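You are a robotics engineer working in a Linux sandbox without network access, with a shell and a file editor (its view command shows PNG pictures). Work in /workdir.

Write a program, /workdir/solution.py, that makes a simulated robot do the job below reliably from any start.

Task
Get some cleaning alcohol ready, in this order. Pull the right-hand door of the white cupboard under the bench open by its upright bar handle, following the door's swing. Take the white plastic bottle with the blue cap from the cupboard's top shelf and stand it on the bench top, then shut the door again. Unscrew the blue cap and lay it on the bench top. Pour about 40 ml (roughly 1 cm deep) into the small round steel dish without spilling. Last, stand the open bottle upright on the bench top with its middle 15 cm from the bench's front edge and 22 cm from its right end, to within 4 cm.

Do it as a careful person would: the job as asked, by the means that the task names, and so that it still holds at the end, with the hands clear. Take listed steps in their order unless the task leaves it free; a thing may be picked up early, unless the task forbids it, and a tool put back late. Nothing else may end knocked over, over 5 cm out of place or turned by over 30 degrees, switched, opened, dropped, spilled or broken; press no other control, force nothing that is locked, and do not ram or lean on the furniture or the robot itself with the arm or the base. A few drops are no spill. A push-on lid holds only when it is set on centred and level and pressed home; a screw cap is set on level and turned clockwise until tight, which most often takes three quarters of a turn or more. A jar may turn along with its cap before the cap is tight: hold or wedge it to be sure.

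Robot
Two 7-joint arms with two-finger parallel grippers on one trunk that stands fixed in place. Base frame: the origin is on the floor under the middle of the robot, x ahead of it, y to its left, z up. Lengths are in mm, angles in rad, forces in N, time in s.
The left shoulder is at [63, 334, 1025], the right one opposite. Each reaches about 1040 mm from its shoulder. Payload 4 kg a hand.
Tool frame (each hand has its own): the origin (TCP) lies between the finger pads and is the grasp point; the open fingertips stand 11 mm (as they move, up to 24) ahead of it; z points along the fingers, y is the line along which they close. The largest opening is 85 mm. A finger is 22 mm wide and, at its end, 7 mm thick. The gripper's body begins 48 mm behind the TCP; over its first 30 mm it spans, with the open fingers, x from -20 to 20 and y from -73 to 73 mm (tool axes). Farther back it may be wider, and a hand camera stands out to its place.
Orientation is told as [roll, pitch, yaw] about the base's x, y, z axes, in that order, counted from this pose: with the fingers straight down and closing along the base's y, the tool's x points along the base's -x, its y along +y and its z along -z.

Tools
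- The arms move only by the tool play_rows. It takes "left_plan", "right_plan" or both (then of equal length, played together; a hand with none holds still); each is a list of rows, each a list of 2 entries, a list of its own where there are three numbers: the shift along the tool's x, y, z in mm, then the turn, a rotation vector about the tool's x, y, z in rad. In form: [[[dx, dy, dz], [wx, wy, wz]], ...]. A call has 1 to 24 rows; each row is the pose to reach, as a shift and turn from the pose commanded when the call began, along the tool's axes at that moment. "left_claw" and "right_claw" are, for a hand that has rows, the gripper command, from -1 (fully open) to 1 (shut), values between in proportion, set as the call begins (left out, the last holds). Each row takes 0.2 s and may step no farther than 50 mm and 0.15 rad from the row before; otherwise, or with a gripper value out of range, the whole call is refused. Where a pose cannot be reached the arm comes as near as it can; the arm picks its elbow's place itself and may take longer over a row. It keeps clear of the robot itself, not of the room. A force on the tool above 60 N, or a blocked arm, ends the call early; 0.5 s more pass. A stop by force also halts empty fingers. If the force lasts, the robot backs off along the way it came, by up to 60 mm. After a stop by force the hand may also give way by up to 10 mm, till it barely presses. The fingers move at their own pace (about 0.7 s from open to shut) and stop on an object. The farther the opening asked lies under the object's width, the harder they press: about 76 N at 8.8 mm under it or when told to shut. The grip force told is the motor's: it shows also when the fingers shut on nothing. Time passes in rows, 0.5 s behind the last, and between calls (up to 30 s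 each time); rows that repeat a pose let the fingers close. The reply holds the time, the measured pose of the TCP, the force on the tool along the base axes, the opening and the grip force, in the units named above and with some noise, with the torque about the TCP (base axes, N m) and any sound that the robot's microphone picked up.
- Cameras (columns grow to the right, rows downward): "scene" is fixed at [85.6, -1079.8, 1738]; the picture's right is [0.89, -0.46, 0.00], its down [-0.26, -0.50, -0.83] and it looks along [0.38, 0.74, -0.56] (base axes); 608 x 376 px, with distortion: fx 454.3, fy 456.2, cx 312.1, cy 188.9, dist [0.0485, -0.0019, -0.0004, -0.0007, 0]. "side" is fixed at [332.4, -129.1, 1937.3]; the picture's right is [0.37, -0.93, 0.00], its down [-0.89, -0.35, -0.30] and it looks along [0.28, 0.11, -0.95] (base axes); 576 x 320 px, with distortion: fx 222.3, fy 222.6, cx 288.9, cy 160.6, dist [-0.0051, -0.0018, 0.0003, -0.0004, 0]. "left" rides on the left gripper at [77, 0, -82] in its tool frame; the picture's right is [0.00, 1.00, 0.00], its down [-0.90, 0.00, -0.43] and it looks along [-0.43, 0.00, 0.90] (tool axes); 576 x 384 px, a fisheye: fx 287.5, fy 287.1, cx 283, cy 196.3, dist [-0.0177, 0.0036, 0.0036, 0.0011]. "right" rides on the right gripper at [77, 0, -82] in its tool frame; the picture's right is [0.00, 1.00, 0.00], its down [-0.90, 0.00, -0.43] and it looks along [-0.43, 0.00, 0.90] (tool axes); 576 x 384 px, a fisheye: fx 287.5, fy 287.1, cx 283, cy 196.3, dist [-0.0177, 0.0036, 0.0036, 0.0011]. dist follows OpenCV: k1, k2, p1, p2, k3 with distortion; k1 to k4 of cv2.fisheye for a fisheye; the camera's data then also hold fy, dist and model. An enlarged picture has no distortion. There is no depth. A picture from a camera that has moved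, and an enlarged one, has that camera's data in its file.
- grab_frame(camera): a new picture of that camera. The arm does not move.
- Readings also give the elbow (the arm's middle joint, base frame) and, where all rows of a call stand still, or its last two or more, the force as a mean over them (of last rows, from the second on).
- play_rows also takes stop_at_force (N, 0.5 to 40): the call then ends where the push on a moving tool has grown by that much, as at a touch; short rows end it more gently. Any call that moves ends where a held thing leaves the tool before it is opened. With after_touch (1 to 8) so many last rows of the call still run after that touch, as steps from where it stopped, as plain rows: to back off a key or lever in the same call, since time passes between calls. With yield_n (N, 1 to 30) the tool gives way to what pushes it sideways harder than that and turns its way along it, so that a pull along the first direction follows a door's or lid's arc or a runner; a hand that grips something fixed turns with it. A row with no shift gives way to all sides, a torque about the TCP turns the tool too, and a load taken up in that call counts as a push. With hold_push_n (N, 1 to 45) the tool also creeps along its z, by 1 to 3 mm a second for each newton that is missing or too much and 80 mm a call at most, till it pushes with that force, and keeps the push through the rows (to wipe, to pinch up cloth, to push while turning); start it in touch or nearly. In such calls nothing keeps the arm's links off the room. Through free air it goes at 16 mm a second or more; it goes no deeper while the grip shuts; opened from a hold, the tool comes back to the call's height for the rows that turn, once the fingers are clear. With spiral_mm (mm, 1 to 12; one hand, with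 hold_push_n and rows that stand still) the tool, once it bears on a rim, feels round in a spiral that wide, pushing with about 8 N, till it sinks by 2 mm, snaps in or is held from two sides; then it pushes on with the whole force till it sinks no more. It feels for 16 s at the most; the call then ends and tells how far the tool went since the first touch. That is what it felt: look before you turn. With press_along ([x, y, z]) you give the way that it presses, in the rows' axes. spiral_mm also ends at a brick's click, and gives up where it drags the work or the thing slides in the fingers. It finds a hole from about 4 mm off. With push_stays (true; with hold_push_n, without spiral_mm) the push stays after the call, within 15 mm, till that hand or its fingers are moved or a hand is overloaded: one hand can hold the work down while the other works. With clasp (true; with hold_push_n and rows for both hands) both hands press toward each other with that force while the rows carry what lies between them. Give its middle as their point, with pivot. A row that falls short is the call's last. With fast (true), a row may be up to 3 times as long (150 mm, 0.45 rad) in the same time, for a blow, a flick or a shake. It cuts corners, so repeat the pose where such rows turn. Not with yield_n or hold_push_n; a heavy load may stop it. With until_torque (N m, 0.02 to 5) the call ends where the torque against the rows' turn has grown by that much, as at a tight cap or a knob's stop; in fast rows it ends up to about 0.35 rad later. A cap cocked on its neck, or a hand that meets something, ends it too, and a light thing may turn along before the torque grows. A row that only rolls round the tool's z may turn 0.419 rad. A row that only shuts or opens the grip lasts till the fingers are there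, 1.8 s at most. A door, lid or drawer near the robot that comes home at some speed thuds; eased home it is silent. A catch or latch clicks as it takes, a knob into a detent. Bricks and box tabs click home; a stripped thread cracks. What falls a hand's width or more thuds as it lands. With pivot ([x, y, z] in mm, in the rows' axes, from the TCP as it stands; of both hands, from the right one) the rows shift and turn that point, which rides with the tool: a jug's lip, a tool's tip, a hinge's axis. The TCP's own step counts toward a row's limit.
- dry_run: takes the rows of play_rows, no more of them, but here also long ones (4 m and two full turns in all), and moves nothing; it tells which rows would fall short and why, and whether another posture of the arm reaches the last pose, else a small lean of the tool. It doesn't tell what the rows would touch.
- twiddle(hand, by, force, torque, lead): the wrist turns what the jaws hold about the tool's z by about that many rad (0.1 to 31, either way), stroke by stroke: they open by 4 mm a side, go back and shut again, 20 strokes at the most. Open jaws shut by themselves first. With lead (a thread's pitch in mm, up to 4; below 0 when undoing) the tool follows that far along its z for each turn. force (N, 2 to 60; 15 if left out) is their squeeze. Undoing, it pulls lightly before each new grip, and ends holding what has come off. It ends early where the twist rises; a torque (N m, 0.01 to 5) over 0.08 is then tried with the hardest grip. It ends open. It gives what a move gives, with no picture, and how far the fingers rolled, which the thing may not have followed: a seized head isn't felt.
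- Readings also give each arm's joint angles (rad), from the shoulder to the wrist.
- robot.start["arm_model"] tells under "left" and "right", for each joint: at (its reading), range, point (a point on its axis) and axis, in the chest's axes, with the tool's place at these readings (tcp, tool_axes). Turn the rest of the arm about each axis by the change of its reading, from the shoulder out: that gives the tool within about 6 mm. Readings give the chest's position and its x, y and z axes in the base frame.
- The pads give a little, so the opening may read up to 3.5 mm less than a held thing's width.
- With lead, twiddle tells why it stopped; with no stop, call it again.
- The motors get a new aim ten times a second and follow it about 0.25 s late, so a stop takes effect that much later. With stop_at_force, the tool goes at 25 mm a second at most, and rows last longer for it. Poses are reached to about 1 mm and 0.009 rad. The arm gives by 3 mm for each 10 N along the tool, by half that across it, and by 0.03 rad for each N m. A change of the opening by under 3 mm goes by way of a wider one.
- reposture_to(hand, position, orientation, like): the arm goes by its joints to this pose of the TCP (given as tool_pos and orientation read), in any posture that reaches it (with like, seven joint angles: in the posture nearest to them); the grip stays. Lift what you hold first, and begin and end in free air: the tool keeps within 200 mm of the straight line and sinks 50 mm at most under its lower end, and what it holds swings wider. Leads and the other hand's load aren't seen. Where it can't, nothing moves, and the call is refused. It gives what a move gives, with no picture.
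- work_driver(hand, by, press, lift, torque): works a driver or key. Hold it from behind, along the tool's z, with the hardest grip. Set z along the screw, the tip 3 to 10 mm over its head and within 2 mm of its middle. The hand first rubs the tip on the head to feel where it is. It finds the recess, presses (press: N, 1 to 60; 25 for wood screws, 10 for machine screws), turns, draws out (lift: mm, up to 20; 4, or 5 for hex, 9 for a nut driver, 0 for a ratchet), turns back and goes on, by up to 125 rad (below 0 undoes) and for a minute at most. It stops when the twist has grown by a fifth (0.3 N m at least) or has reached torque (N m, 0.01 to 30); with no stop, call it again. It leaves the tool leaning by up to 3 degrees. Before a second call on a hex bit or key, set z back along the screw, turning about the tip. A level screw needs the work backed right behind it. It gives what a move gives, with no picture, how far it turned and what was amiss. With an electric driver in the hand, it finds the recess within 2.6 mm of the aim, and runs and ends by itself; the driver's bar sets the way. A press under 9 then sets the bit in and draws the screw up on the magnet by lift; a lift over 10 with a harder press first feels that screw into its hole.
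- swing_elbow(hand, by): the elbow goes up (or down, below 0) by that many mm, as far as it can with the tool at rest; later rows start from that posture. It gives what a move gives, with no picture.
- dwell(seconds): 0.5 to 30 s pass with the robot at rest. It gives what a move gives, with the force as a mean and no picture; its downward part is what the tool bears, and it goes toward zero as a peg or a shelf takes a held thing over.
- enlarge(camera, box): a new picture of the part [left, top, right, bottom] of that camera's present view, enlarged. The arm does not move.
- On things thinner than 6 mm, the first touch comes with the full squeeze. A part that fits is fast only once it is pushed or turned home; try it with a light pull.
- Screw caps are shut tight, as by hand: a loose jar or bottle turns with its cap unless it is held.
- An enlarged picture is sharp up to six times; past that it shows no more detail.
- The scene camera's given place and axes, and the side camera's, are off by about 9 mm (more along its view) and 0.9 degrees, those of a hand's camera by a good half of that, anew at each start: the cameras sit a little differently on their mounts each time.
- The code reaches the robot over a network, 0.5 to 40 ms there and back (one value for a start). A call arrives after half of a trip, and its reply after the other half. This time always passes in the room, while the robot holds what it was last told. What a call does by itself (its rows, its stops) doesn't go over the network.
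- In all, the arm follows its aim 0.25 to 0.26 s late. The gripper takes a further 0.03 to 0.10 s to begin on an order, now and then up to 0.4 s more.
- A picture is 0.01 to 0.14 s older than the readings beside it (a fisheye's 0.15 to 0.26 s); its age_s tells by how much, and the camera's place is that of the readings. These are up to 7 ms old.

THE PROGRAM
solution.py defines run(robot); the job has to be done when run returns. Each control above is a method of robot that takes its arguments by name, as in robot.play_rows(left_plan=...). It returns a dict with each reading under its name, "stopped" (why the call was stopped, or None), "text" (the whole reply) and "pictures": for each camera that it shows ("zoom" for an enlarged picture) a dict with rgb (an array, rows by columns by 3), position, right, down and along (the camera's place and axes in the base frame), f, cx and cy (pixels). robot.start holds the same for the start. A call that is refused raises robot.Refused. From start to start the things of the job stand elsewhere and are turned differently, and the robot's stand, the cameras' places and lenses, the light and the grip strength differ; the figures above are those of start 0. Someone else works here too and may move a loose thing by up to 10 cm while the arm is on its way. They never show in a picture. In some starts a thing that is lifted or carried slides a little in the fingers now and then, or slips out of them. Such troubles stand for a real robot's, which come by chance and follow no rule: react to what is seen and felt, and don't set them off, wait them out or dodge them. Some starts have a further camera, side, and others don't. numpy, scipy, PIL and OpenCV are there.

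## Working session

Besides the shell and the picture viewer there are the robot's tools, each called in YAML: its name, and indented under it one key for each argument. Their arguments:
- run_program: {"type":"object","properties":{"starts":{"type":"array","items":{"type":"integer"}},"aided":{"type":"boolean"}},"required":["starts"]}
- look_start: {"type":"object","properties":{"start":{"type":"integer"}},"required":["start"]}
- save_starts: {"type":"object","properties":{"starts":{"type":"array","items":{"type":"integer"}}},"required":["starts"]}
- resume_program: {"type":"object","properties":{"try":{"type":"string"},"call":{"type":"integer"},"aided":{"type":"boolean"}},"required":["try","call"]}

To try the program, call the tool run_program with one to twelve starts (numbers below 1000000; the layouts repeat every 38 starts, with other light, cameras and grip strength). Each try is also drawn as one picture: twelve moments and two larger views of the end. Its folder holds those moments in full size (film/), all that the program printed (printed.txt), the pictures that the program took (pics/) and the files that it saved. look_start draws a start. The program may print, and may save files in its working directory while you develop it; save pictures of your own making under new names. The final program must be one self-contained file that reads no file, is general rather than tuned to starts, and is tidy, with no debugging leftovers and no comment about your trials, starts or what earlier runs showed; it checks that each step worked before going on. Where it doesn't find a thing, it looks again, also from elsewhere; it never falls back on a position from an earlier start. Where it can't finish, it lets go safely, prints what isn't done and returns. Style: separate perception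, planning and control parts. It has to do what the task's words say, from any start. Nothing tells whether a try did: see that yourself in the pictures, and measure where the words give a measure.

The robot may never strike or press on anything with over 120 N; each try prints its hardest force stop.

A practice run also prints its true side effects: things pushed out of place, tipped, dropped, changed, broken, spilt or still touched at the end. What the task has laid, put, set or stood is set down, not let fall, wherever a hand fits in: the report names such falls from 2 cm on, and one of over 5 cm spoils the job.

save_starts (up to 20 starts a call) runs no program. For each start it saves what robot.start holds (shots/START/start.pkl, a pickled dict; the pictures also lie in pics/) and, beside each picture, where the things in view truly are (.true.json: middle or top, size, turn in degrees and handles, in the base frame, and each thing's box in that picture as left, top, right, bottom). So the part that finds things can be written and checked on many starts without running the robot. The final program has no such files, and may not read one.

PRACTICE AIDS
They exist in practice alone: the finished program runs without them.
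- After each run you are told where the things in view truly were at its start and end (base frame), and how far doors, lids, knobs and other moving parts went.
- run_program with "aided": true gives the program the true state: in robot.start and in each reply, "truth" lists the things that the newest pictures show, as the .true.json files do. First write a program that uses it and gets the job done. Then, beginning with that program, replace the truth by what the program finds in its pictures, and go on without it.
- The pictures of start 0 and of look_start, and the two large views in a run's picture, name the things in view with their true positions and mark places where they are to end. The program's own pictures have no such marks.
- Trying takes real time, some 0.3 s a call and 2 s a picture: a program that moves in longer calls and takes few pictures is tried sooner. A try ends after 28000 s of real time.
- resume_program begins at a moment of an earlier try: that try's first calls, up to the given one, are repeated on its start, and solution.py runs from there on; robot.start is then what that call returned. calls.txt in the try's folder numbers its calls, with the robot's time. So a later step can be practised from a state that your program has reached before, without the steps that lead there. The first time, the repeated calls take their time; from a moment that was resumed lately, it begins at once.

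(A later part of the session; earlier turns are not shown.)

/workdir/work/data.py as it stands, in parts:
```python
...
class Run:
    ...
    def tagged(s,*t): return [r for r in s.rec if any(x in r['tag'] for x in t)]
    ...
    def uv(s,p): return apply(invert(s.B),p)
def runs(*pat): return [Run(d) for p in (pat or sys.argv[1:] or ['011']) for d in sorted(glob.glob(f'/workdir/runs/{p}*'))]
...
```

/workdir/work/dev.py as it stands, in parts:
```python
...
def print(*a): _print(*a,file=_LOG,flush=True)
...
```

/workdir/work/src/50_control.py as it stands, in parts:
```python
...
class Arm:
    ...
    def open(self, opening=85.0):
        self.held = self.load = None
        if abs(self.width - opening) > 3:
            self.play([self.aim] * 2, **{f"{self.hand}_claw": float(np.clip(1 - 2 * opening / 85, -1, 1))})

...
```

```bash
cd /workdir; cat work/src/50_control.py work/src/35_bottle.py
```

```text
# ======================================================================================
# Control
# ======================================================================================

class Refusal(Failure):
    """A call that the robot has refused."""


class Unseen(Failure):
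    """A held thing can't be made out in the picture."""


class Loss(Failure):
    """A held thing has left the fingers."""

    def __init__(self, name, position):
        super().__init__(f"the {name} has slipped out of the hand")
        self.name, self.position = name, position


class Link:
    """The connection to the robot; keeps the newest readings and counts the clicks heard."""

    def __init__(self, robot):
        self.robot = robot
        self.readings = dict(robot.start)
        self.clicks = 0

    def call(self, name, **arguments):
        try:
            reply = getattr(self.robot, name)(**arguments)
        except self.robot.Refused as refusal:
            raise Refusal(f"{name} was refused: {refusal}") from refusal
        self.readings.update(reply)
        self.clicks += "click" in reply["text"]
        return reply


class Eyes:
    """Takes pictures with the hand cameras."""

    def __init__(self, link, arms):
        self.link, self.arms = link, arms
        self.mounts = {hand: np.eye(4) for hand in HANDS}
        self.whites = {hand: np.zeros(3) for hand in HANDS}

    def look(self, hand):
        self.link.call("dwell", seconds=0.5)  # a picture is older than its readings, so the hand must be at rest
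        hulls = [arm.model.hull(arm.joints[None], arm.width) for arm in self.arms.values()]
        picture = self.link.call("grab_frame", camera=hand)["pictures"][hand]
        return View(picture, self.mounts[hand], self.whites[hand], [(centres[0], radii) for centres, radii in hulls])


class Arm:
    """Moves one hand. A move that is stopped, falls short or loses what is held raises Failure."""

    GIVE = np.array([0.15, 0.15, 0.3])  # mm for each newton along the tool's axes
    ASTRAY = 0.7  # rad from the planned posture at which a route is given up

    def __init__(self, link, hand):
        self.link, self.hand = link, hand
        chest = shift(*link.readings["chest position"])
        chest[:3, :3] = np.array(link.readings["chest axes"]).T
        self.model = ArmModel(link.readings["arm_model"][hand], chest)
        self.aim = self.pose  # the commanded pose, from which rows are counted
        self.held = None  # the name of what the fingers are closed on
        self.held_width = 0.0
        self.load = None  # the held bottle's foot in the tool frame

    def reading(self, name):
        return np.array(self.link.readings[f"{self.hand}_{name}"], float)

    @property
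    def pose(self):
        return pose_from_reading(self.reading("tool_pos"), self.reading("orientation"))

    @property
    def joints(self):
        return self.reading("joint angles")

    @property
    def width(self):
        return float(self.reading("width"))

    def check_hold(self):
        if self.held and self.width < self.held_width - 3.5:
            name, self.held, self.load = self.held, None, None
            raise Loss(name, self.pose[:3, 3])

    def play(self, poses, **options):
        """Play one row for each pose; tells whether a touch that was asked for ended them."""
        for first in range(0, len(poses), 24):
            part = poses[first:first + 24]
            steps = invert(self.aim) @ np.array(part)
            rows = [[step[:3, 3].tolist(), rotation_vector(step).tolist()] for step in steps]
            stopped = self.link.call("play_rows", **{f"{self.hand}_plan": rows}, **options)["stopped"]
            astray = gap(self.pose, part[-1])[0] > 12
            self.aim = self.pose if stopped or astray else part[-1]
            self.check_hold()
            if stopped and "stop_at_force" in options:
                return True
            if stopped or astray:
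                raise Failure(stopped or f"the {self.hand} hand fell short")
        return False

    def move(self, *poses, step=25.0, angle_step=0.08, **options):
        """Go straight through the poses; tells whether a touch that was asked for ended the move."""
        rows = [self.aim]
        for pose in poses:
            rows += between(rows[-1], pose, step, angle_step)
        return self.play(rows[1:], **options)

    def carry(self, *poses):
        """Go straight through the poses at a pace that suits an open bottle."""
        self.move(*poses, step=15, angle_step=0.05)

    def distance_from(self, posture):
        return np.abs(self.joints - posture).max()

    def take_posture(self, posture):
        """Bring the elbow round to a nearby posture, with the hand at rest."""
        stopped = self.link.call("reposture_to", hand=self.hand, position=self.aim[:3, 3].tolist(),
                                 orientation=orientation_of(self.aim).tolist(), like=posture.tolist())["stopped"]
        self.aim = self.pose if stopped else self.aim
        self.check_hold()
        if stopped:
            raise Failure(stopped)

    def travel(self, legs):
        """Follow the legs of a route for as long as the arm keeps to them; tells whether it got to the end.

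        Rows lead the hand, since a reposture to another pose may take any way there, blind to the room.
        """
        for leg in legs:
            if self.distance_from(leg[0]) > self.ASTRAY / 2:
                return False
            (self.carry if self.held == "bottle" else self.move)(*self.model.forward(leg)[0])
            if 0.05 < self.distance_from(leg[-1]) < self.ASTRAY:
                with suppress(Refusal):
                    self.take_posture(leg[-1])
        return True

    def open(self, opening=85.0):
        self.held = self.load = None
        if abs(self.width - opening) > 3:
            self.play([self.aim] * 2, **{f"{self.hand}_claw": float(np.clip(1 - 2 * opening / 85, -1, 1))})

    def seize(self, name, width):
        """Close on a thing of that width, and make sure that it is between the fingers."""
        self.open(width - 7)
        if not width - 3.6 < self.width < width + 4:
            raise Failure(f"the {self.hand} hand closed to {self.width:.0f} mm and not on the {name}")
        self.held, self.held_width = name, self.width

    def unscrew(self):
        """Turn the held cap until it is off its thread."""
        self.held = None
        for _ in range(3):
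            told = self.link.call("twiddle", hand=self.hand, by=-12, force=40, lead=-3)["text"]
            self.aim = self.pose
            if "come off" in told:
                self.held = "cap"
                return self.check_hold()
        raise Failure("the cap does not come off")

    def mean_force(self, seconds):
        self.link.call("dwell", seconds=seconds)
        self.check_hold()
        return self.reading("mean force")

    def ease(self):
        """Give way to what the fingers are closed on."""
        for _ in range(3):
            force = self.mean_force(0.5)
            if norm(force) < 3:
                break
            self.move(self.aim @ shift(*force @ self.aim[:3, :3] * self.GIVE))

    def lower_onto(self, pose):
        """Lower what is held to about that pose, until it bears on the bench."""
        early = self.move(shift(z=9) @ pose, step=5, stop_at_force=5)
        if not early and not self.move(shift(z=-20) @ pose, step=1.5, stop_at_force=3):
            raise Failure(f"the {self.held} met nothing to rest on")
        if self.aim[2, 3] > pose[2, 3] + 20:
            self.move(shift(z=20) @ self.aim, step=5)
            raise Failure(f"the {self.held} met something above the bench top")


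def blueness(view):
    """For each pixel: about 0 for white, 0.4 for the bench top and 1 for the cap."""
    red, green, blue = np.moveaxis(blur(view.colour, 0.7) - view.white, 2, 0)
    return np.clip(np.minimum(blue - red, 2 * (blue - green)), 0, 1)


def marks(rings, bearings, slope=0.0):
    """Points on the bottle: radius, height, bearing (0 faces the camera, 1 is on the outline) and the wall's slope."""
    return np.array([(*ring, bearing, slope) for ring, bearing in product(rings, bearings)])


class BottleFit:
    """Judges poses of the bottle by how well its edges and its colours show in one view."""

    RING, RING_THICKNESS = (13.2, RING_HEIGHT), 1.5
    WALLS = np.vstack([marks([(BOTTLE_RADIUS, height) for height in range(10, 96, 17)], (-1, 1)),
                       marks([(22.6, 107), (20, 112), (17.5, 117), (15, 122)], (-1, 1), -0.5)])
    RIMS = marks([(24.5, 1.5), (BOTTLE_RADIUS, 90.7)], np.linspace(-0.65, 0.65, 8))  # of the foot and the label
    WHITE = marks([(16, 120), (21, 110), (26, 85), (26, 50), (26, 15)], (-0.45, 0.45))
    CAP_WALLS = marks([(14.8, height) for height in range(138, 151, 3)], (-1, 1))
    CAP_RIM = marks([(14.7, 135.7)], np.linspace(-0.5, 0.5, 6))

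    def __init__(self, view, capped):
        self.view, self.capped = view, capped
        self.colour, self.blue = blur(view.colour, 0.8), blueness(view)
        self.blue_nearby = cv2.dilate(np.nan_to_num(self.blue), np.ones((5, 5)))

    def locate(self, feet, marks):
        """The marks on each of the poses: their points, and the directions round and up the bottle there."""
        radius, height, bearing, slope = marks.T
        x, y, z = np.einsum("nij,ni->jn", feet[:, :3, :3], self.view.position - feet[:, :3, 3])[..., None]
        outline = np.arccos(np.clip((radius + slope * (z - height)) / np.hypot(x, y), -0.5, 0.5))
        angle, axis = np.arctan2(y, x) + bearing * outline, feet[:, None, :3, 2]
        outward = np.dstack([np.cos(angle), np.sin(angle)]) @ feet[:, :3, :2].swapaxes(1, 2)
        points = feet[:, None, :3, 3] + radius[:, None] * outward + height[:, None] * axis
        return points, np.cross(axis, outward), np.sign(bearing)[:, None] * (axis + slope[:, None] * outward)

    def likeness(self, feet, tolerance):
        def values(image, marks):
            return self.view.sample(image, self.locate(feet, marks)[0])

        def steps(image, marks, upright=False, offset=0.0):
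            """The image's change across each mark's edge: upwards at a rim, inwards at a wall."""
            points, around, upward = self.locate(feet, marks)
            rays = points - self.view.position
            across, span = unit(np.cross(upward if upright else around, rays)), tolerance + norm(rays)[..., None] / 300
            return np.subtract(*(self.view.sample(image, points + (offset + side) * across) for side in (span, -span)))

        reach = 1.1 if self.capped else 1.5
        blue_edges = [steps(self.blue, marks([self.RING], np.linspace(-reach, reach, 20)), offset=-self.RING_THICKNESS)]
        if self.capped:
            blue_edges += [steps(self.blue, self.CAP_WALLS, upright=True), steps(self.blue, self.CAP_RIM)]
        else:
            blue_edges += [-steps(self.blue, marks([self.RING], np.linspace(-0.7, 0.7, 8)), offset=self.RING_THICKNESS)]
        blue_edges = np.tanh(np.nan_to_num(np.hstack(blue_edges)) / 0.6)
        rims = norm(np.nan_to_num(steps(self.colour, self.RIMS)).reshape(len(feet), 2, -1, 3).mean(2))
        walls = np.nan_to_num(norm(steps(self.colour, self.WALLS, upright=True)), nan=0.4)
        edges = 0.5 * blue_edges.mean(1) + 0.15 * (rims / (rims + 0.3)).mean(1) + 0.35 * (walls / (walls + 0.6)).mean(1)
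        blue = 3 * values(self.blue_nearby, marks([self.RING], np.linspace(-0.6, 0.6, 7)))
        if self.capped:
            cap = 3 * values(self.blue_nearby, marks([(CAP_RADIUS, 143)], np.linspace(-0.6, 0.6, 7))) - 1.3
            blue = np.where(np.isnan(cap), blue - 1, cap)
        white = np.nan_to_num(1.6 - 4 * values(self.blue, self.WHITE), nan=0.8)
        return edges * np.nan_to_num(blue).clip(0, 1).mean(1) * np.minimum(1.25 * white.clip(0, 1).mean(1), 1)

    def search(self, feet_of, ranges, cost_of=lambda values: 0, chains=40):
        """The values of the best pose, and its score: sought on a grid, then ever closer round its best points."""
        def scores_of(values, scale):
            return np.hstack([self.likeness(feet_of(part), 1.8 * scale) - cost_of(part)
                              for part in np.array_split(values, 1 + len(values) // 5000)])

        grid, spacing = np.array(list(product(*ranges))), np.array([ticks[1] - ticks[0] for ticks in ranges])
        best, random = grid[np.argsort(-scores_of(grid, 1))[:chains]], np.random.default_rng(0)
        for scale in 0.85 ** np.arange(18):
            trials = best + random.normal(0, 0.5 * scale * spacing, (14, *best.shape))
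            trials[0] = best
            scores = scores_of(np.vstack(trials), scale ** 1.5).reshape(-1, chains)
            best = trials[scores.argmax(0), np.arange(chains)]
        return best[scores.max(0).argmax()], scores.max()


def find_standing_bottle(view, bench, level, capped):
    """The place of the bottle where it stands upright on the shelf or the bench top; or None."""
    def feet_of(values):
        feet = np.tile(shift(z=level), (len(values), 1, 1))
        feet[:, :2, 3] = values
        return bench @ feet

    ranges = np.arange(10, 420, 4.0), np.arange(10, 1000 if level > BENCH_UNDERSIDE else 450, 4.0)
    place, score = BottleFit(view, capped).search(feet_of, ranges)
    return apply(bench, (*place, level)) if score > 0.34 else None


def find_held_bottle(view, tool, load, capped):
    """The bottle's foot in the tool frame, where it may have slid and turned between the pads since `load`; or None."""
    ring, gripped = apply(load, [RING_HEIGHT * UP, grasp_height(load) * UP])

    def loads_of(values):
        slips = np.tile(np.eye(4), (len(values), 1, 1))
        slips[:, :3, :3] = Rotation.from_rotvec(values[:, 3:] * (0, DEG, 0)).as_matrix()
        slips[:, :3, 3] = ring + values[:, :3]
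        return slips @ shift(*-ring) @ load

    def cost_of(values):
        off_axis = norm((invert(loads_of(values)) @ (*gripped, 1))[:, :2])
        return 0.01 * np.log1p((off_axis / 6) ** 2)

    ranges = np.arange(-60, 40, 3.0), np.arange(-3, 4, 3.0), np.arange(-32, 41, 4.0), np.arange(-24, 25, 6.0)
    slip, score = BottleFit(view, capped).search(lambda values: tool @ loads_of(values), ranges, cost_of)
    slip[1] = 0  # the fingers keep the bottle midway between them, whatever the picture says
    if score < 0.27:
        return None
    return loads_of(slip[None])[0] if norm(slip) > 3.3 else load


def shows_cap(view, foot):
    """Whether the bottle in that pose has the cap on its neck."""
    neck = lattice(foot, np.arange(-6, 7, 3), np.arange(-6, 7, 3), BOTTLE_HEIGHT - 5)
    return np.nan_to_num(view.sample(blueness(view), neck)).mean() > 0.65


def find_cap(view, near):
    """The cap's place on the bench top, as a spot of its size that is bluer than all round it; or None."""
    cell = 2.0
    ticks = np.arange(-300, 301, cell)
    points = lattice(shift(*near[:2]), ticks, ticks, BENCH_TOP + 0.7 * CAP_HEIGHT)
    colour = blur(view.sample(view.colour, points), 1.5)
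    inside, outside = (circles(colour, (CAP_RADIUS + change) / cell, 12) for change in (-6, 8))
    red, green, blue = np.moveaxis(np.nan_to_num(inside - outside), -1, 0)
    score = np.sort(np.minimum(blue - red, 3 * (blue - green)), 0)[2:7].mean(0) - norm((points - near)[..., :2]) / 1000
    place = points[np.unravel_index(blur(score, 2).argmax(), score.shape)]
    return np.r_[place[:2], BENCH_TOP] if score.max() > 0.4 else None
```

```bash
cd /workdir; cat work/src/20_workplace.py work/src/45_strokes.py
```

```text
# ======================================================================================
# The workplace. The bench frame lies on the floor under the bench top's front right
# corner: x runs to the back of the bench, y along its front edge to the left, z up.
# A thing's place is the middle of its foot.
# ======================================================================================

BENCH_TOP, BENCH_UNDERSIDE, SHELF_TOP = 940.0, 908.0, 537.0
GOAL = (150.0, 220.0, BENCH_TOP)
HINGE = (60.0, 47.0, 0.0)
DOOR_WIDTH, DOOR_AJAR, DOOR_OPEN = 297.0, 35 * DEG, 95 * DEG
HANDLE, HANDLE_WIDTH = (-38.0, 252.0, 782.0), 12.0  # the middle of the bar, from the hinge
BOTTLE_RADIUS, BOTTLE_HEIGHT, NECK_RADIUS, RING_HEIGHT = 26.0, 148.0, 12.0, 131.2
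CAP_RADIUS, CAP_HEIGHT, CAP_SEAT = 15.0, 16.0, 136.0
DISH_RADIUS, DISH_HEIGHT = 40.0, 32.0
SIZES = {"bottle": (BOTTLE_RADIUS, CAP_SEAT + CAP_HEIGHT), "cap": (CAP_RADIUS, CAP_HEIGHT),
         "dish": (DISH_RADIUS, DISH_HEIGHT)}


def on_bench(place):
    return place[2] > BENCH_UNDERSIDE


def grasp_height(load):
    """How far above its foot the bottle is held; a load is the pose of that foot in the tool frame."""
    return invert(load)[2, 3]


def firmly_held(load):
    """Whether the pads are still below the bottle's shoulder, and its axis well behind the fingertips."""
    return grasp_height(load) < 85 and apply(load, grasp_height(load) * UP)[2] < 13


@dataclass
class Box:
    """An obstacle: two opposite corners in some frame, widened sideways by `radius`."""
    frame: np.ndarray
    low: tuple
    high: tuple
    radius: float = 0.0

    def distance(self, points):
        local = (points - self.frame[:3, 3]) @ self.frame[:3, :3]
        x, y, z = np.maximum(np.maximum(self.low - local, local - self.high), 0).T
        return np.sqrt(np.maximum(np.sqrt(x * x + y * y) - self.radius, 0) ** 2 + z * z).T


class Room:
    """What is known of the workplace just now."""

    def __init__(self):
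        self.bench = None
        self.door = 0.0
        self.places = {}  # of the loose things that stand somewhere
        self.bare = None  # points of the bench top with nothing on or near them

    def door_frame(self, angle):
        return self.bench @ shift(*HINGE) @ turn(z=angle)

    def door_angle(self, handle):
        x, y, _ = apply(invert(self.door_frame(0)), handle)
        return np.arctan2(-x, y) - np.arctan2(-HANDLE[0], HANDLE[1])

    def obstacles(self, door=None):
        if self.bench is None:
            return [("unseen", Box(np.eye(4), (300, -2000, 0), (2000, 2000, 1100))),
                    ("unseen", Box(np.eye(4), (650, -2000, 0), (2000, 2000, 2500)))]
        leaf = self.door_frame(self.door if door is None else door)
        loose = [(name, Box(shift(*place), (0, 0, 0), (0, 0, SIZES[name][1]), SIZES[name][0]))
                 for name, place in self.places.items()]
        return [("top", Box(self.bench, (0, 0, BENCH_UNDERSIDE), (800, 3000, BENCH_TOP))),
                ("tools", Box(self.bench, (280, 0, BENCH_TOP), (800, 3000, 980))),
                ("tools", Box(self.bench, (360, 0, BENCH_TOP), (800, 3000, 1080))),
                ("back", Box(self.bench, (450, 0, BENCH_TOP), (800, 3000, 1300))),
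                ("side", Box(self.bench, (40, 0, 0), (800, 54, BENCH_UNDERSIDE))),
                ("fronts", Box(self.bench, (60, 345, 0), (80, 3000, BENCH_UNDERSIDE))),
                ("fronts", Box(self.bench, (60, 420, 0), (800, 3000, BENCH_UNDERSIDE))),
                ("fronts", Box(self.bench, (15, 384, 0), (60, 3000, 860))),
                ("shelf", Box(self.bench, (78, 0, 0), (800, 700, SHELF_TOP))),
                ("stock", Box(self.bench, (125, 322, SHELF_TOP), (800, 700, 582))),
                ("stock", Box(self.bench, (358, 0, SHELF_TOP), (800, 700, 607))),
                ("wall", Box(self.bench, (-2000, -1500, 0), (800, -1000, 2500))),
                ("door", Box(leaf, (0, 0, 140), (18, DOOR_WIDTH, 906))),
                ("handle", Box(leaf, (-44, 246, 705), (0, 258, 860)))] + loose


# ======================================================================================
# Planning: the ways in which each step may be done
# ======================================================================================

HANDLE_GRASP = 4.0  # of the grasp point short of the bar's middle
CAP_GRASP = 24.0  # of the grasp point above the cap's foot
CARRY_HEIGHT = 55.0  # of the bottle's foot above the bench top
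TILT_DRY, TILT_MOST = 58 * DEG, 93 * DEG  # nothing runs out at the first; the second is never passed
BESIDE_HAND = ("other hand",)


def degrees(*values):
    return np.array(values) * DEG


def lookout_strokes(hand, heading):
    """A high view ahead, taken before anything is known of the room."""
    place = (380, 280 if hand == "left" else -280, 1400)
    return [Stroke(hand, [Stop(pointing(place, heading, dip))], cost=dip) for dip in degrees(45, 55, 65)]


def parking_strokes(hand):
    side = 1 if hand == "left" else -1
    return [Stroke(hand, [Stop(pointing((250, side * 620, 1280), side * heading, 80 * DEG, roll))])
            for heading, roll in product(degrees(30, 60, 90), degrees(0, 180))]


def backing_strokes(planner, hand):
    """Draw the empty hand straight back from whatever it is close to, the farther the better."""
    arm, passed = planner.arms[hand], ("handle", "top", *SIZES, *BESIDE_HAND)
    return planner.onward([Stroke(hand, [Stop(arm.aim @ shift(z=-distance), arm.width, ignore=passed)], cost=-distance)
                           for distance in (75, 40)])


def obstruction(arm, eye, target):
    """How far an arm reaches into a line of sight as wide as the dish."""
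    centres, radii = arm.model.hull(arm.joints[None], arm.width, arm.load)
    return max(0.0, (DISH_RADIUS + radii - distance_matrix(spaced(target, eye, 20), centres[0])).max())


def viewing_strokes(planner, hands, target, bearing, roll):
    """Views of a point on the bench, preferably steep, near, along `bearing` and clear of the other arm."""
    strokes, swerves = [], degrees(0, 30, -30, 60, -60)
    for hand, swerve, dip, distance in product(hands, swerves, degrees(65, 48, 32), (340, 450, 600)):
        eye = pointing(target, bearing + swerve, dip, roll) @ shift(z=-distance)
        cost = 0.4 * abs(swerve) - 0.7 * dip + distance / 500
        cost += obstruction(planner.arms[other(hand)], eye[:3, 3], target) / 50
        strokes.append(Stroke(hand, [Stop(eye @ turn(y=15 * DEG) @ shift(-77, 0, 82))], cost))
    return strokes


def peering_strokes(planner):
    """Views of the top shelf from the cupboard's opening, preferably with the nearer arm."""
    bench = planner.room.bench
    return [Stroke(hand, [Stop(bench @ pointing(place, heading, dip)) for place in ((30, 210, 690), (30, 210, 620))],
                   cost=0.5 * abs(heading) + dip + reach(arm, apply(bench, (200, 210, 0))) / 150)
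            for hand, arm in planner.arms.items()
            for heading, dip in product(degrees(-30, -15, 0, 15), degrees(15, 22, 30))]


def door_strokes(room, end):
    """Close on the handle, carry it round the hinge to the angle `end`, and draw back."""
    strokes = []
    angles = np.r_[room.door, spaced(room.door, end, 3 * DEG)]
    for hand, roll, dip, heading, drift in product(HANDS, degrees(0, 180), degrees(10, 30, 42, 52),
                                                   degrees(-30, -15, 0, 15, 30, 45), (0, -0.45, -0.8)):
        stops = [Stop(room.door_frame(angle) @ pointing(HANDLE, heading + drift * (angle - min(angles)), dip, roll)
                      @ shift(z=-HANDLE_GRASP), HANDLE_WIDTH, door=angle, ignore=("handle",)) for angle in angles]
        first, last = replace(stops[0], opening=40), replace(stops[-1], opening=35)
        strokes.append(Stroke(hand, [replace(first, pose=first.pose @ shift(z=-70)), first, *stops[1:],
                                     replace(last, pose=last.pose @ shift(z=-60))]))
    return strokes


def taking_strokes(planner):
    """Come up to the standing bottle by stages, close on it from the side and raise it a little."""
    foot, strokes = planner.room.places["bottle"], []
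    heights, dips, rises = ((66,), degrees(10), (120, 0)) if on_bench(foot) else ((56, 68), degrees(12, 20, 28), (0,))
    for hand, height, dip, heading in product(HANDS, heights, dips, headings_about(planner)):
        grasp = pointing(foot + height * UP, heading, dip) @ shift(z=-3)
        stages = [Stop(shift(z=rise) @ grasp @ shift(z=-75)) for rise in rises]
        stages += [Stop(grasp @ shift(z=-short), ignore=("bottle",)) for short in (35, 0)]
        raised = Stop(shift(z=15) @ grasp, 2 * BOTTLE_RADIUS, invert(grasp) @ shift(*foot),
                      ignore=("shelf", "stock", "top"))
        strokes.append(Stroke(hand, [*stages, raised], cost=0.5 * dip + height / 80))
    return planner.rank(strokes, tries=24)


def holding(arm, foot, heading, lean=np.eye(4), ignore=()):
    """The stop at which the held bottle has its foot there, the fingers pointing along `heading` before the lean."""
    tool = invert(arm.load)
    pose = shift(*foot) @ lean @ turn(z=heading - heading_of(tool[:3, 2])) @ tool
    return Stop(pose, 2 * BOTTLE_RADIUS, arm.load, ignore=ignore)


def righted(arm):
    """The held bottle upright at carrying height, above where the hand is now."""
    foot = (*arm.aim[:2, 3], BENCH_TOP + CARRY_HEIGHT)
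    return holding(arm, foot, heading_of(arm.aim[:3, 2]), ignore=("top", "dish", "cap"))


def headings_about(planner):
    return heading_of(planner.room.bench[:3, 0]) + degrees(*range(-72, 73, 12))


def leaving_strokes(planner, hand):
    """Bring the held bottle from the shelf to the cupboard's opening."""
    arm, bench = planner.arms[hand], planner.room.bench
    raised = Stop(shift(z=40) @ arm.aim, arm.width, arm.load, ignore=("shelf", "stock"))
    return planner.onward([
        Stroke(hand, [raised, holding(arm, apply(bench, (depth, across, 620)), heading_of(arm.aim[:3, 2]) + swerve)],
               cost=depth / 400)
        for depth, across, swerve in product((60, 110), (190, 235), degrees(0, -20, 20))])


def free_spots(room, thing, room_for_hand):
    """Points of the bench top where a thing may be set down, and how cramped each one is."""
    spots = room.bare
    cramped = np.maximum(120 - apply(invert(room.bench), spots)[:, :2].min(1), 0) / 130
    neighbours = {**room.places, "bottle": apply(room.bench, GOAL)} if thing == "cap" else room.places
    for name, place in neighbours.items():
        if name != thing:
            cramped += np.maximum(SIZES[name][0] + room_for_hand - norm(spots - place), 0) / 20
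    return spots, cramped


def reach(arm, points):
    return norm((points - arm.model.shoulder)[..., :2])


def spread_out(spots, costs, count):
    """The cheapest spots that lie well apart, each with its cost."""
    chosen = []
    for number in np.argsort(costs):
        if len(chosen) < count and all(norm(spots[number] - spot) > 55 for spot, _ in chosen):
            chosen.append((spots[number], costs[number]))
    return chosen


def working_spots(planner, holder):
    """Spots where one hand can hold the bottle from the side and the other come at it from above."""
    spots, cramped = free_spots(planner.room, "bottle", 95)
    from_side, from_above = (reach(planner.arms[hand], spots) for hand in (holder, other(holder)))
    strain = np.maximum(np.abs(from_side - 780) - 90, 0) + np.maximum(np.abs(from_above - 540) - 50, 0)
    return spread_out(spots, cramped + strain / 200, 3)


def nearby_spots(planner, hand):
    spots, cramped = free_spots(planner.room, "bottle", 70)
    return spread_out(spots, cramped + 1 + norm(spots - planner.arms[hand].aim[:3, 3]) / 200, 6)


def standing_strokes(planner, hand, spots):
    """Stand the held bottle on one of the spots and draw the open hand back."""
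    arm, strokes = planner.arms[hand], []
    for (spot, cost), heading in product(spots, headings_about(planner)):
        down = holding(arm, spot, heading, ignore=("top",))
        strokes.append(Stroke(hand, [holding(arm, spot + CARRY_HEIGHT * UP, heading), down, Stop(down.pose),
                                     Stop(down.pose @ shift(z=-75))], cost, details=(spot, heading)))
    return strokes


def going_on(planner, strokes):
    """Those strokes that the hand can go straight on to, keeping the bottle upright.

    A bottle that slides in the fingers could strike the dish, so a way round that is preferred to one over it.
    """
    bench, dish, ways = planner.room.bench, planner.room.places["dish"], []
    beside = dish + bench[:3, 0] * (95 if apply(invert(bench), dish)[0] < 140 else -95) + CARRY_HEIGHT * UP
    for stroke in strokes:
        arm = planner.arms[stroke.hand]
        first, last = righted(arm), stroke.poses[0]
        vias = [(first, 0.0)]
        if norm(spaced(first.pose[:2, 3], last[:2, 3], 10) - dish[:2]).min() < DISH_RADIUS + BOTTLE_RADIUS:
            vias = [(first, 0.6), (holding(arm, beside, heading_of((first.pose + last)[:3, 2])), 0.1)]
        ways += [replace(stroke, stops=[first, via, *stroke.stops], cost=stroke.cost + cost) for via, cost in vias]
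    return [replace(way, lead_in=way.poses[:2], stops=way.stops[2:]) for way in planner.onward(ways)]


def withdrawing_strokes(planner, hand):
    """Take the held bottle off towards the bench's edge and its own arm's side, where it does not hide the dish."""
    arm, bench = planner.arms[hand], planner.room.bench
    along, side = apply(invert(bench), planner.room.places["dish"])[1], 1 if hand == "left" else -1
    return going_on(planner, [
        Stroke(hand, [holding(arm, apply(bench, (depth, along + side * aside, BENCH_TOP + CARRY_HEIGHT)), heading)],
               cost=(depth - aside) / 150)
        for depth, aside, heading in product((0, 70, 140), (0, 90, 180, 270), headings_about(planner))])


def resting_strokes(planner, hand):
    """Stand the held bottle where it can be taken again: after a straight carry, a short one if the hold is poor."""
    arm, spots = planner.arms[hand], [spot for holder in HANDS for spot in working_spots(planner, holder)]
    choice = nearby_spots(planner, hand) + (spots if firmly_held(arm.load) else [])
    straight = on_bench(arm.aim[:3, 3]) and going_on(planner, standing_strokes(planner, hand, choice))
    return straight or planner.rank(standing_strokes(planner, hand, spots), tries=12)


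def placing_strokes(planner, hand):
    """Stand the held bottle on its goal, or as near to it as the dish allows."""
    offsets = [(0, 0)] + [22 * np.array([np.cos(angle), np.sin(angle)]) for angle in degrees(*range(0, 360, 60))]
    spots = [(apply(planner.room.bench @ shift(*offset), GOAL), norm(offset) / 40) for offset in offsets]
    return going_on(planner, standing_strokes(planner, hand, spots))


def offering_strokes(planner, hand):
    """Hold the bottle just off the bench, leaning towards the other arm as far as that needs."""
    arm, spots, strokes = planner.arms[hand], working_spots(planner, hand), []
    for (spot, cost), heading, tilt in product(spots, headings_about(planner), degrees(0, 8, 16, 24)):
        lean = leaning(heading_of(planner.arms[other(hand)].model.shoulder - spot), tilt)
        if reach(planner.arms[other(hand)], spot) < 610 + 480 * np.sin(tilt):
            offered = holding(arm, spot + (8 + BOTTLE_RADIUS * tilt) * UP, heading, lean, ignore=("top",))
            strokes.append(Stroke(hand, [holding(arm, spot + CARRY_HEIGHT * UP, heading), offered], cost + 0.5 * tilt))
    return planner.with_sequel(going_on(planner, strokes), uncapping_strokes, tries=12)


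def uncapping_strokes(planner, holder):
    """Close on the cap of the held bottle from above, with room to roll a quarter turn and to lift it off."""
    arm, strokes = planner.arms[holder], []
    for heading in heading_of(invert(arm.load)[:3, 2]) + degrees(90, -90):
        grasp = arm.aim @ arm.load @ pointing((0, 0, CAP_SEAT + CAP_GRASP), heading, 90 * DEG)
        rolled = grasp @ turn(z=-95 * DEG)
        poses = [grasp @ shift(z=-50), grasp, rolled, rolled @ shift(z=-50)]
        strokes.append(Stroke(other(holder), [Stop(pose, 55, ignore=BESIDE_HAND) for pose in poses]))
    return planner.rank(strokes)


def over_cap(arm, place, heading, tilt):
    """Tool pose that has a cap on the bench between its fingertips, leaning towards the shoulder."""
    lean = leaning(heading_of(arm.model.shoulder - place), tilt)
    return shift(*place + CAP_RADIUS * np.sin(tilt) * UP) @ lean @ pointing((0, 0, CAP_GRASP), heading, 90 * DEG)


def cap_strokes(planner, hands, spots):
    """Come down on one of the spots with or for the cap, and go up again."""
    strokes = []
    for hand, (spot, cost), heading, tilt in product(hands, spots, degrees(*range(0, 360, 45)), degrees(0, 12, 24, 36)):
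        down = over_cap(planner.arms[hand], spot, heading, tilt)
        stops = [Stop(down @ shift(z=-70), 55), Stop(down, 55, ignore=("top", "cap"))]
        strokes.append(Stroke(hand, stops, cost + 1.5 * tilt))
    return strokes


def laying_strokes(planner, hand):
    """Lay the cap down out of the way, if possible after a straight and level carry over the bench."""
    arm, holder = planner.arms[hand], planner.arms[other(hand)]
    spots, cramped = free_spots(planner.room, "cap", 110)
    cramped += np.maximum(130 - norm((spots - holder.aim[:3, 3])[:, :2]), 0) / 20
    strain = np.maximum(np.abs(reach(arm, spots) - 540) - 70, 0) / 90
    costs = cramped + strain ** 2 + norm(spots - arm.aim[:3, 3]) / 2000
    strokes = cap_strokes(planner, [hand], spread_out(spots, costs, 9))
    level = [Stop(shift(z=arm.aim[2, 3] - stroke.poses[0][2, 3]) @ stroke.poses[0], arm.width) for stroke in strokes]
    straight = [Stroke(hand, [first, *stroke.stops], stroke.cost - 0.5) for first, stroke in zip(level, strokes)]
    return best_first(planner.onward(straight) + planner.rank(strokes, tries=9))


def tipped(arm, dish, heading, side, tilt):
    """The stop at which the bottle leans by `tilt` to one `side` of the fingers.

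    Upright, it hangs beside the dish; its lip has come just over the dish before anything can run out.
    """
    lean = leaning(heading + side, tilt)
    ahead = turn(z=heading + side)[:3, 0]
    lip = apply(lean, NECK_RADIUS * ahead + BOTTLE_HEIGHT * UP)
    height = max(DISH_HEIGHT + 36, lip[2] + BOTTLE_RADIUS * np.sin(tilt) + 18 + 42 * np.cos(tilt))
    short = np.interp(tilt, (0, TILT_DRY), (80, 8))
    return holding(arm, dish - short * ahead + height * UP - lip, heading, lean)


def pouring_strokes(planner, hand):
    arm, dish = planner.arms[hand], planner.room.places["dish"]
    tilts = np.r_[0, TILT_DRY / 2, np.linspace(TILT_DRY, TILT_MOST, 6)]
    return going_on(planner, [
        Stroke(hand, [tipped(arm, dish, heading, side, tilt) for tilt in tilts],
               cost=0.4 * abs(abs(side) - 75 * DEG), details=(heading, side))
        for heading, side in product(headings_about(planner), degrees(45, -45, 58, -58, 72, -72))])
```

```bash
cd /workdir; cat work/data.py | head -80; cat work/mont.py | head -30; ls runs/028_start135 runs/028_start135/pics | head -70; head -c 2500 runs/028_start135/summary.txt
```

```text
import os; os.environ['OMP_NUM_THREADS']=os.environ['OPENBLAS_NUM_THREADS']='1'
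import sys,glob,time,json; sys.path.insert(0,'/workdir/work')
for f in sorted(glob.glob('/workdir/work/src/*.py')): exec(compile(open(f).read(),f,'exec'))
from mont import mont
np.set_printoptions(suppress=True,precision=1,linewidth=200)
def spoil(im):
    c,g,b,n=(float(os.environ.get(k,d)) for k,d in (('CAST',0),('GAIN',1),('BLUR',0),('NOISE',0)))
    im=im*np.exp([-c/2,0,c/2])*g
    if b: im=cv2.GaussianBlur(im,(0,0),b)
    return np.clip(im+np.random.default_rng(0).normal(0,n,im.shape),0,255)
class Run:
    def __init__(s,d):
        s.name=os.path.basename(d); D=json.load(open(d+'/records.json')); s.rec=D['rec']; s.D=D
        F=[f for f in sorted(glob.glob(d+'/pics/*.png'),key=lambda f:int(os.path.basename(f).split('_')[0])) if not os.path.basename(f).startswith('000')]
        for r,f in zip(s.rec,F): r['file']=f
        s.rec=s.rec[:len(F)]; s.T={}
        for r in s.rec[::-1]: s.T.update(r['truth'])
        s.models={h:ArmModel(D['model'][h],shift(0,0,1024.8)) for h in HANDS}
        s.B=np.array(D['bench'])
        if s.T: s.B=shift(*s.T['right bench cupboard door']['pivot'][:2],0)@turn(z=(s.T['repair bench']['yaw']+90)*DEG)@shift(-60,-47,0)
        s.mounts={k:np.array(v) for k,v in (json.load(open(f'/workdir/work/mounts_{s.name}.json')) if os.path.exists(f'/workdir/work/mounts_{s.name}.json') else D['mounts']).items()}; s.dir=d
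    def tagged(s,*t): return [r for r in s.rec if any(x in r['tag'] for x in t)]
    def white(s,h):
        W=s.__dict__.setdefault('W',{})
        if h not in W: W[h]=np.zeros(3); W[h]=find_white([s.view(r) for r in s.tagged('survey') if r['camera']==h][1:5]) if h in HANDS else W[h]
        return W[h]
    def view(s,r,cal=True):
        p=json.load(open(r['file'][:-4]+'.json')); p['rgb']=spoil(cv2.imread(r['file'])[:,:,::-1])
        H=[s.models[h].hull(np.array([a['joints']]),a['width']) for h,a in r['arms'].items()]
        return View(p,s.mounts.get(r['camera'],np.eye(4)) if cal else np.eye(4),s.white(r['camera']),[(c[0],z) for c,z in H])
    def uv(s,p): return apply(invert(s.B),p)
def runs(*pat): return [Run(d) for p in (pat or sys.argv[1:] or ['011']) for d in sorted(glob.glob(f'/workdir/runs/{p}*'))]
def berr(B,T):
    if B is None: return None
    D=invert(T)@B; return np.array([D[0,3],D[1,3],np.arctan2(D[1,0],D[0,0])/DEG]).round(1).tolist()
def bgr(v,g=1): return (255*(v.rgb[:,:,::-1]/255)**g*np.where(np.isfinite(v.colour),1,.5)).astype(np.uint8).copy()
def drawfit(v,foot,capped,im=None,col=(0,0,255)):
    im=bgr(v,.8) if im is None else im; B=BottleFit(v,capped)
    for m in (B.RIMS,B.WALLS,marks([B.RING],np.linspace(-1.5,1.5,20)),*([B.CAP_WALLS,B.CAP_RIM] if capped else [])):
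        for p in v.project(B.locate(foot[None],m)[0][0]): cv2.circle(im,tuple(p.round().astype(int)),1,col,-1)
    return im
import sys, cv2, numpy as np
def mont(files, out, cols=3, w=608, h=384):
    ims=[]
    for f in files:
        im=cv2.imread(f) if isinstance(f,str) else f
        s=min(w/im.shape[1],h/im.shape[0])
        im=cv2.resize(im,None,fx=s,fy=s,interpolation=cv2.INTER_AREA if s<1 else cv2.INTER_CUBIC)
        c=np.zeros((h,w,3),np.uint8); c[:min(h,im.shape[0]),:min(w,im.shape[1])]=im[:h,:w]
        if isinstance(f,str): cv2.putText(c,f[-32:],(3,12),0,0.45,(0,255,255),1)
        ims.append(c)
    while len(ims)%cols: ims.append(np.zeros((h,w,3),np.uint8))
    cv2.imwrite(out,np.vstack([np.hstack(ims[i:i+cols]) for i in range(0,len(ims),cols)]))
if __name__=='__main__':
    mont(sys.argv[5:],sys.argv[1],int(sys.argv[2]),int(sys.argv[3]),int(sys.argv[4]))
runs/028_start135:
calls.txt
film
film.png
log.txt
pics
printed.txt
records.json
solution.py
summary.txt

runs/028_start135/pics:
000_left.json
000_left.png
000_right.json
000_right.png
000_scene.json
000_scene.png
000_side.json
000_side.png
023_left.json
023_left.png
025_right.json
025_right.png
030_left.json
030_left.png
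034_left.json
034_left.png
043_left.json
043_left.png
048_left.json
048_left.png
067_right.json
067_right.png
071_right.json
071_right.png
082_right.json
082_right.png
087_right.json
087_right.png
109_left.json
109_left.png
122_left.json
122_left.png
143_right.json
143_right.png
155_right.json
155_right.png
180_right.json
180_right.png
183_right.json
183_right.png
186_right.json
186_right.png
191_right.json
191_right.png
196_right.json
196_right.png
225_left.json
225_left.png
242_right.json
242_right.png
246_right.json
246_right.png
254_left.json
254_left.png
264_left.json
264_left.png
281_right.json
281_right.png
#71 BENCH [3.  0.9] 0.07
#160 SEE find_held_bottle [-50.1  -0.1  14.1 -14.2] err [ -1.9   0.4 -17. ] 0.3 0
#179 TEXT heard: thud, thud | stopped in row 13 (right hand): the held thing left the tool; the commanded pose is now the measured one
#179 FAILURE the bottle has slipped out of the hand
#201 SEE find_standing_bottle None err None 0.29 90
#205 SEE find_standing_bottle None err None 0.14 90
#212 SEE find_standing_bottle None err None 0.16 90
#212 FAILURE the bottle is not to be seen on the bench
#223 ASTRAY
#237 SEE find_standing_bottle None err None 0.28 90
#243 SEE find_standing_bottle None err None 0.15 90
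#248 SEE find_standing_bottle None err None 0.16 90
#248 FAILURE the bottle is not to be seen on the bench
#269 SEE find_standing_bottle None err None 0.27 90
#275 SEE find_standing_bottle None err None 0.15 90
#279 SEE find_standing_bottle None err None 0.15 90
#279 FAILURE the bottle is not to be seen on the bench
#302 SEE find_standing_bottle None err None 0.27 90
#307 SEE find_standing_bottle None err None 0.15 90
#312 SEE find_standing_bottle None err None 0.16 90
#312 FAILURE the bottle is not to be seen on the bench
#334 SEE find_standing_bottle None err None 0.29 90
#338 SEE find_standing_bottle None err None 0.13 90
#345 SEE find_standing_bottle None err None 0.16 90
#345 FAILURE the bottle is not to be seen on the bench
#369 SEE find_standing_bottle None err None 0.31 90
#377 SEE find_standing_bottle None err None 0.15 90
#383 SEE find_standing_bottle None err None 0.16 90
#383 FAILURE the bottle is not to be seen on the bench
#405 SEE find_standing_bottle None err None 0.29 90
#410 SEE find_standing_bottle None err None 0.14 90
#416 SEE find_standing_bottle None err None 0.16 90
#416 FAILURE the bottle is not to be seen on the bench
#422 END t 961.3 poured 0.0 {'dish': [52, 520], 'bottle': [186, 103]}
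```

```bash
cd /workdir; cat work/dev.py; cat work/inj.py | head -60
```

```text
# ---- development only ----
import time as _time, json as _json, traceback as _tb
np.set_printoptions(suppress=True, precision=1, linewidth=200)
TRUTH={}; LAST={}; _N=[0]; _T0=_time.time(); REC=[]; SUM=[]; JOB=[None]
_LOG=open('log.txt','w'); _print=print
def print(*a): _print(*a,file=_LOG,flush=True)
def say(*a):
    s=' '.join(map(str,a)); print(s); SUM.append(f'#{_N[0]} '+s)
def _note(r):
    if r.get('pictures'):
        LAST.clear()
        for x in r.get('truth') or []: TRUTH[x['name']]=LAST[x['name']]=x
_call=Link.call
def call(self,name,**a):
    _N[0]+=1
    if 'like' in a: q0=np.array(self.readings[a['hand']+'_joint angles']); t0=self.readings['t']
    try: r=_call(self,name,**a)
    except Refusal as e:
        _N[0]-=1; print('   #REFUSED',name,a); raise
    _note(r)
    h=a.get('hand') or ('left' if 'left_plan' in a else 'right' if 'right_plan' in a else None)
    s=f"   #{_N[0]} t={self.readings['t']} [{_time.time()-_T0:.0f}] {name} "
    o={k:(round(v,2) if isinstance(v,float) else v) for k,v in a.items() if k not in('left_plan','right_plan','hand','position','orientation','like')}
    if o: s+=str(o)+' '
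    if h and h+'_tool_pos' in r:
        s+=f"{h[0].upper()} {r[h+'_tool_pos']} F{r[h+'_contact_force']} T{r[h+'_ft_torque']} w{r[h+'_width']}/{r[h+'_grip_force']} q{np.array(r[h+'_joint angles']).round(2).tolist()}"
        if 'like' in a: s+=' dq%.2f before %.2f took %.1f like %s'%(np.abs(np.array(a['like'])-r[h+'_joint angles']).max(),np.abs(q0-a['like']).max(),r['t']-t0,np.round(a['like'],2).tolist())
    ex=[l for l in r['text'].split('\n') if (not l.startswith(('t:','left_','right_','chest','left joints','right joints','stops so far','taken')) or (name=='dwell' and 'mean' in l))]
    print(s,' | '.join(ex))
    odd=[l for l in ex if l.strip() and not any(k in l for k in('mean','as much as was asked','fingers rolled','strokes:','come off'))]
    if odd: say('TEXT',' | '.join(odd)[:160])
    if h and norm(np.array(r[h+'_contact_force']))>15: say('FORCE',r[h+'_contact_force'])
    if 'like' in a and np.abs(np.array(a['like'])-r[h+'_joint angles']).max()>max(.15,np.abs(q0-a['like']).max()+.1): say('DQ',s[s.index(' q['):])
    if name=='grab_frame':
        j=JOB[0]; REC.append(dict(n=len(REC),call=_N[0],camera=a['camera'],tag=[f.name for f in _tb.extract_stack() if f.name[0]!='<'][-7:-2],truth=dict(LAST),capped=j.capped,door=float(j.room.door),
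            arms={h:dict(joints=x.joints.tolist(),width=x.width,pose=x.pose.tolist(),load=None if x.load is None else x.load.tolist()) for h,x in j.arms.items()}))
    return r
Link.call=call
def true_bench():
    d=TRUTH['right bench cupboard door']; a=(TRUTH['repair bench']['yaw']+90)*DEG
    return shift(*d['pivot'][:2],0)@turn(z=a)@shift(-60,-47,0)
def uv(p): return apply(invert(JOB[0].room.bench),p).round().astype(int).tolist()
_begin=Job.begin
def begin(self,r,p):
    print('BEGIN',p,len(r),r and (r[0].hand,round(r[0].margin,2)))
    st,a=_begin(self,r,p)
    if st.margin<.3: say('tight',p,round(st.margin,2))
    return st,a
Job.begin=begin
_tr=Arm.travel
def travel(s,l):
    r=_tr(s,l)
    if not r: say('ASTRAY')
    return r
Arm.travel=travel
_init=Job.__init__
def init(self,robot): JOB[0]=self; _init(self,robot)
Job.__init__=init
_fi=Failure.__init__
def fi(self,m): say('FAILURE',m); _fi(self,m)
Failure.__init__=fi
_se=BottleFit.search; SC=[0,0]
def se(*a,**k): r=_se(*a,**k); SC[:]=r[0].copy(),round(float(r[1]),2); return r
BottleFit.search=se
def _cmp(fn,name,tol):
    def f(*a,**k):
        r=fn(*a,**k); d=LAST.get(name) or TRUTH.get(name); e=None
        if r is not None and d: e=(apply(a[1]@r,(0,0,74))-d['centre'])@a[1][:3,:3] if r.ndim>1 else (r-d['centre'])[:2]
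        odd=r is None or (e is not None and norm(e)>tol) or (r.ndim>1 and r is not a[2])
        (say if odd else print)('SEE',fn.__name__,None if r is None else SC[0] if r.ndim>1 else uv(r),'err',e,SC[1] if 'bottle' in name else '',d and d.get('tilt'))
        return r
    return f
find_standing_bottle=_cmp(find_standing_bottle,'alcohol bottle',5); find_held_bottle=_cmp(find_held_bottle,'alcohol bottle',4); find_dish=_cmp(find_dish,'steel dish',6); find_cap=_cmp(find_cap,'lid',6)
_fh=find_handle
def find_handle(*a):
    r=_fh(*a); (say if r is None or norm(r)>4 else print)('SEE handle',r,round(JOB[0].room.door/DEG,1),LAST.get('right bench cupboard door',{}).get('now')); return r
_mb=measure_bench
def measure_bench(v,b):
    r=_mb(v,b)
    if 'repair bench' in TRUTH and 'right bench cupboard door' in TRUTH: D=invert(true_bench())@r; say('BENCH',D[:2,3],round(heading_of(D[:,0])/DEG,2))
    return r
_cf=Scales.confirmed
def cf(s,F): r=_cf(s,F); say('SCALES onset %.1f fit %.1f weighed %.1f'%(s.fit()[0]/DEG,s.poured(),F/s.NEWTONS_PER_ML-s.fit()[1]),[f'{t/DEG:.1f}:{x-s.fit()[1]:.0f}' for t,T,x in s.weighings[1:] if T>20]); return r
Scales.confirmed=cf
def EXTRA(job): pass
_run=run
def run(robot):
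    _note(robot.start)
    try: _run(robot); EXTRA(JOB[0])
    except Exception: say(_tb.format_exc()[-500:])
    j=JOB[0]; say('END t',j.link.readings['t'],'poured',round(j.poured,1),{k:uv(p)[:2] for k,p in j.room.places.items()})
    _json.dump(dict(rec=REC,model=robot.start['arm_model'],mounts={k:m.tolist() for k,m in j.eyes.mounts.items()},bench=None if j.room.bench is None else j.room.bench.tolist()),open('records.json','w'))
    open('summary.txt','w').write('\n'.join(SUM)+'\n'); _LOG.close()

ST=dict(mode=None,n=0,loose=False)
_sd=shows_dish
def shows_dish(v,p):
    r=_sd(v,p); ST['n']+=1
    if not r: say('NODISH')
    if ST['mode']=='blind' and ST['n'] in (2,11): say('INJECT blind'); return False
    if ST['mode']=='loose' and ST['n']==4: say('INJECT loose'); ST['loose']=True
    return r
_fm=firmly_held
def firmly_held(l): return _fm(l) and not ST['loose']
_sb=Job.stand_bottle
def sb(s,*a): _sb(s,*a); ST['loose']=False
Job.stand_bottle=sb
_b2=Job.begin
def b2(s,r,p):
    st,a=_b2(s,r,p)
    if len(st.lead_in) and gap(*st.lead_in)[0]>1: say('VIA',p,uv(st.lead_in[1][:3,3]))
    return st,a
Job.begin=b2
_run2=run
def run(robot):
    d=[x for x in robot.start['truth'] if x['name']=='steel dish'][0]['centre']
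    ST['mode']={217:'blind',-102:'blind',-50:'loose',200:'loose'}.get(next((k for k in (217,-102,-50,200) if abs(k-d[1])<1.5),0))
    _run2(robot)
```

```bash
cd /workdir; P=runs/028_start135/pics; python3 work/mont.py /tmp/m.png 3 576 384 $P/155_right.png $P/180_right.png $P/191_right.png $P/196_right.png $P/242_right.png $P/246_right.png; python3 - <<'E'
import sys; sys.argv=['x']
exec(open('/workdir/work/data.py').read())
for R in runs('028_start135'):
    for r in R.tagged('take_bottle','seek_bottle')[:1]+R.tagged('fetch_bottle')[-1:]:
        print(r['call'],r['file'])
        for n,t in r['truth'].items():
            if 'centre' in t and t['centre'][2]<900 and 'door' not in n: print('  ',n,R.uv(t['centre']),t.get('size'),t.get('tilt'))
E
```

```text
145 /workdir/runs/028_start135/pics/180_right.png
   alcohol bottle [247. 210. 611.] [52.0, 52.0, 148.0] 0
   lid [247. 210. 681.] [30.0, 30.0, 16.0] 0
   frame kit box [429. 304. 558.] [125.0, 150.0, 42.0] 0
   motor box [417. 174. 580.] [95.0, 70.0, 30.0] 0
   propeller box [429. 304. 593.] [110.0, 85.0, 28.0] 0
416 /workdir/runs/028_start135/pics/470_left.png
```

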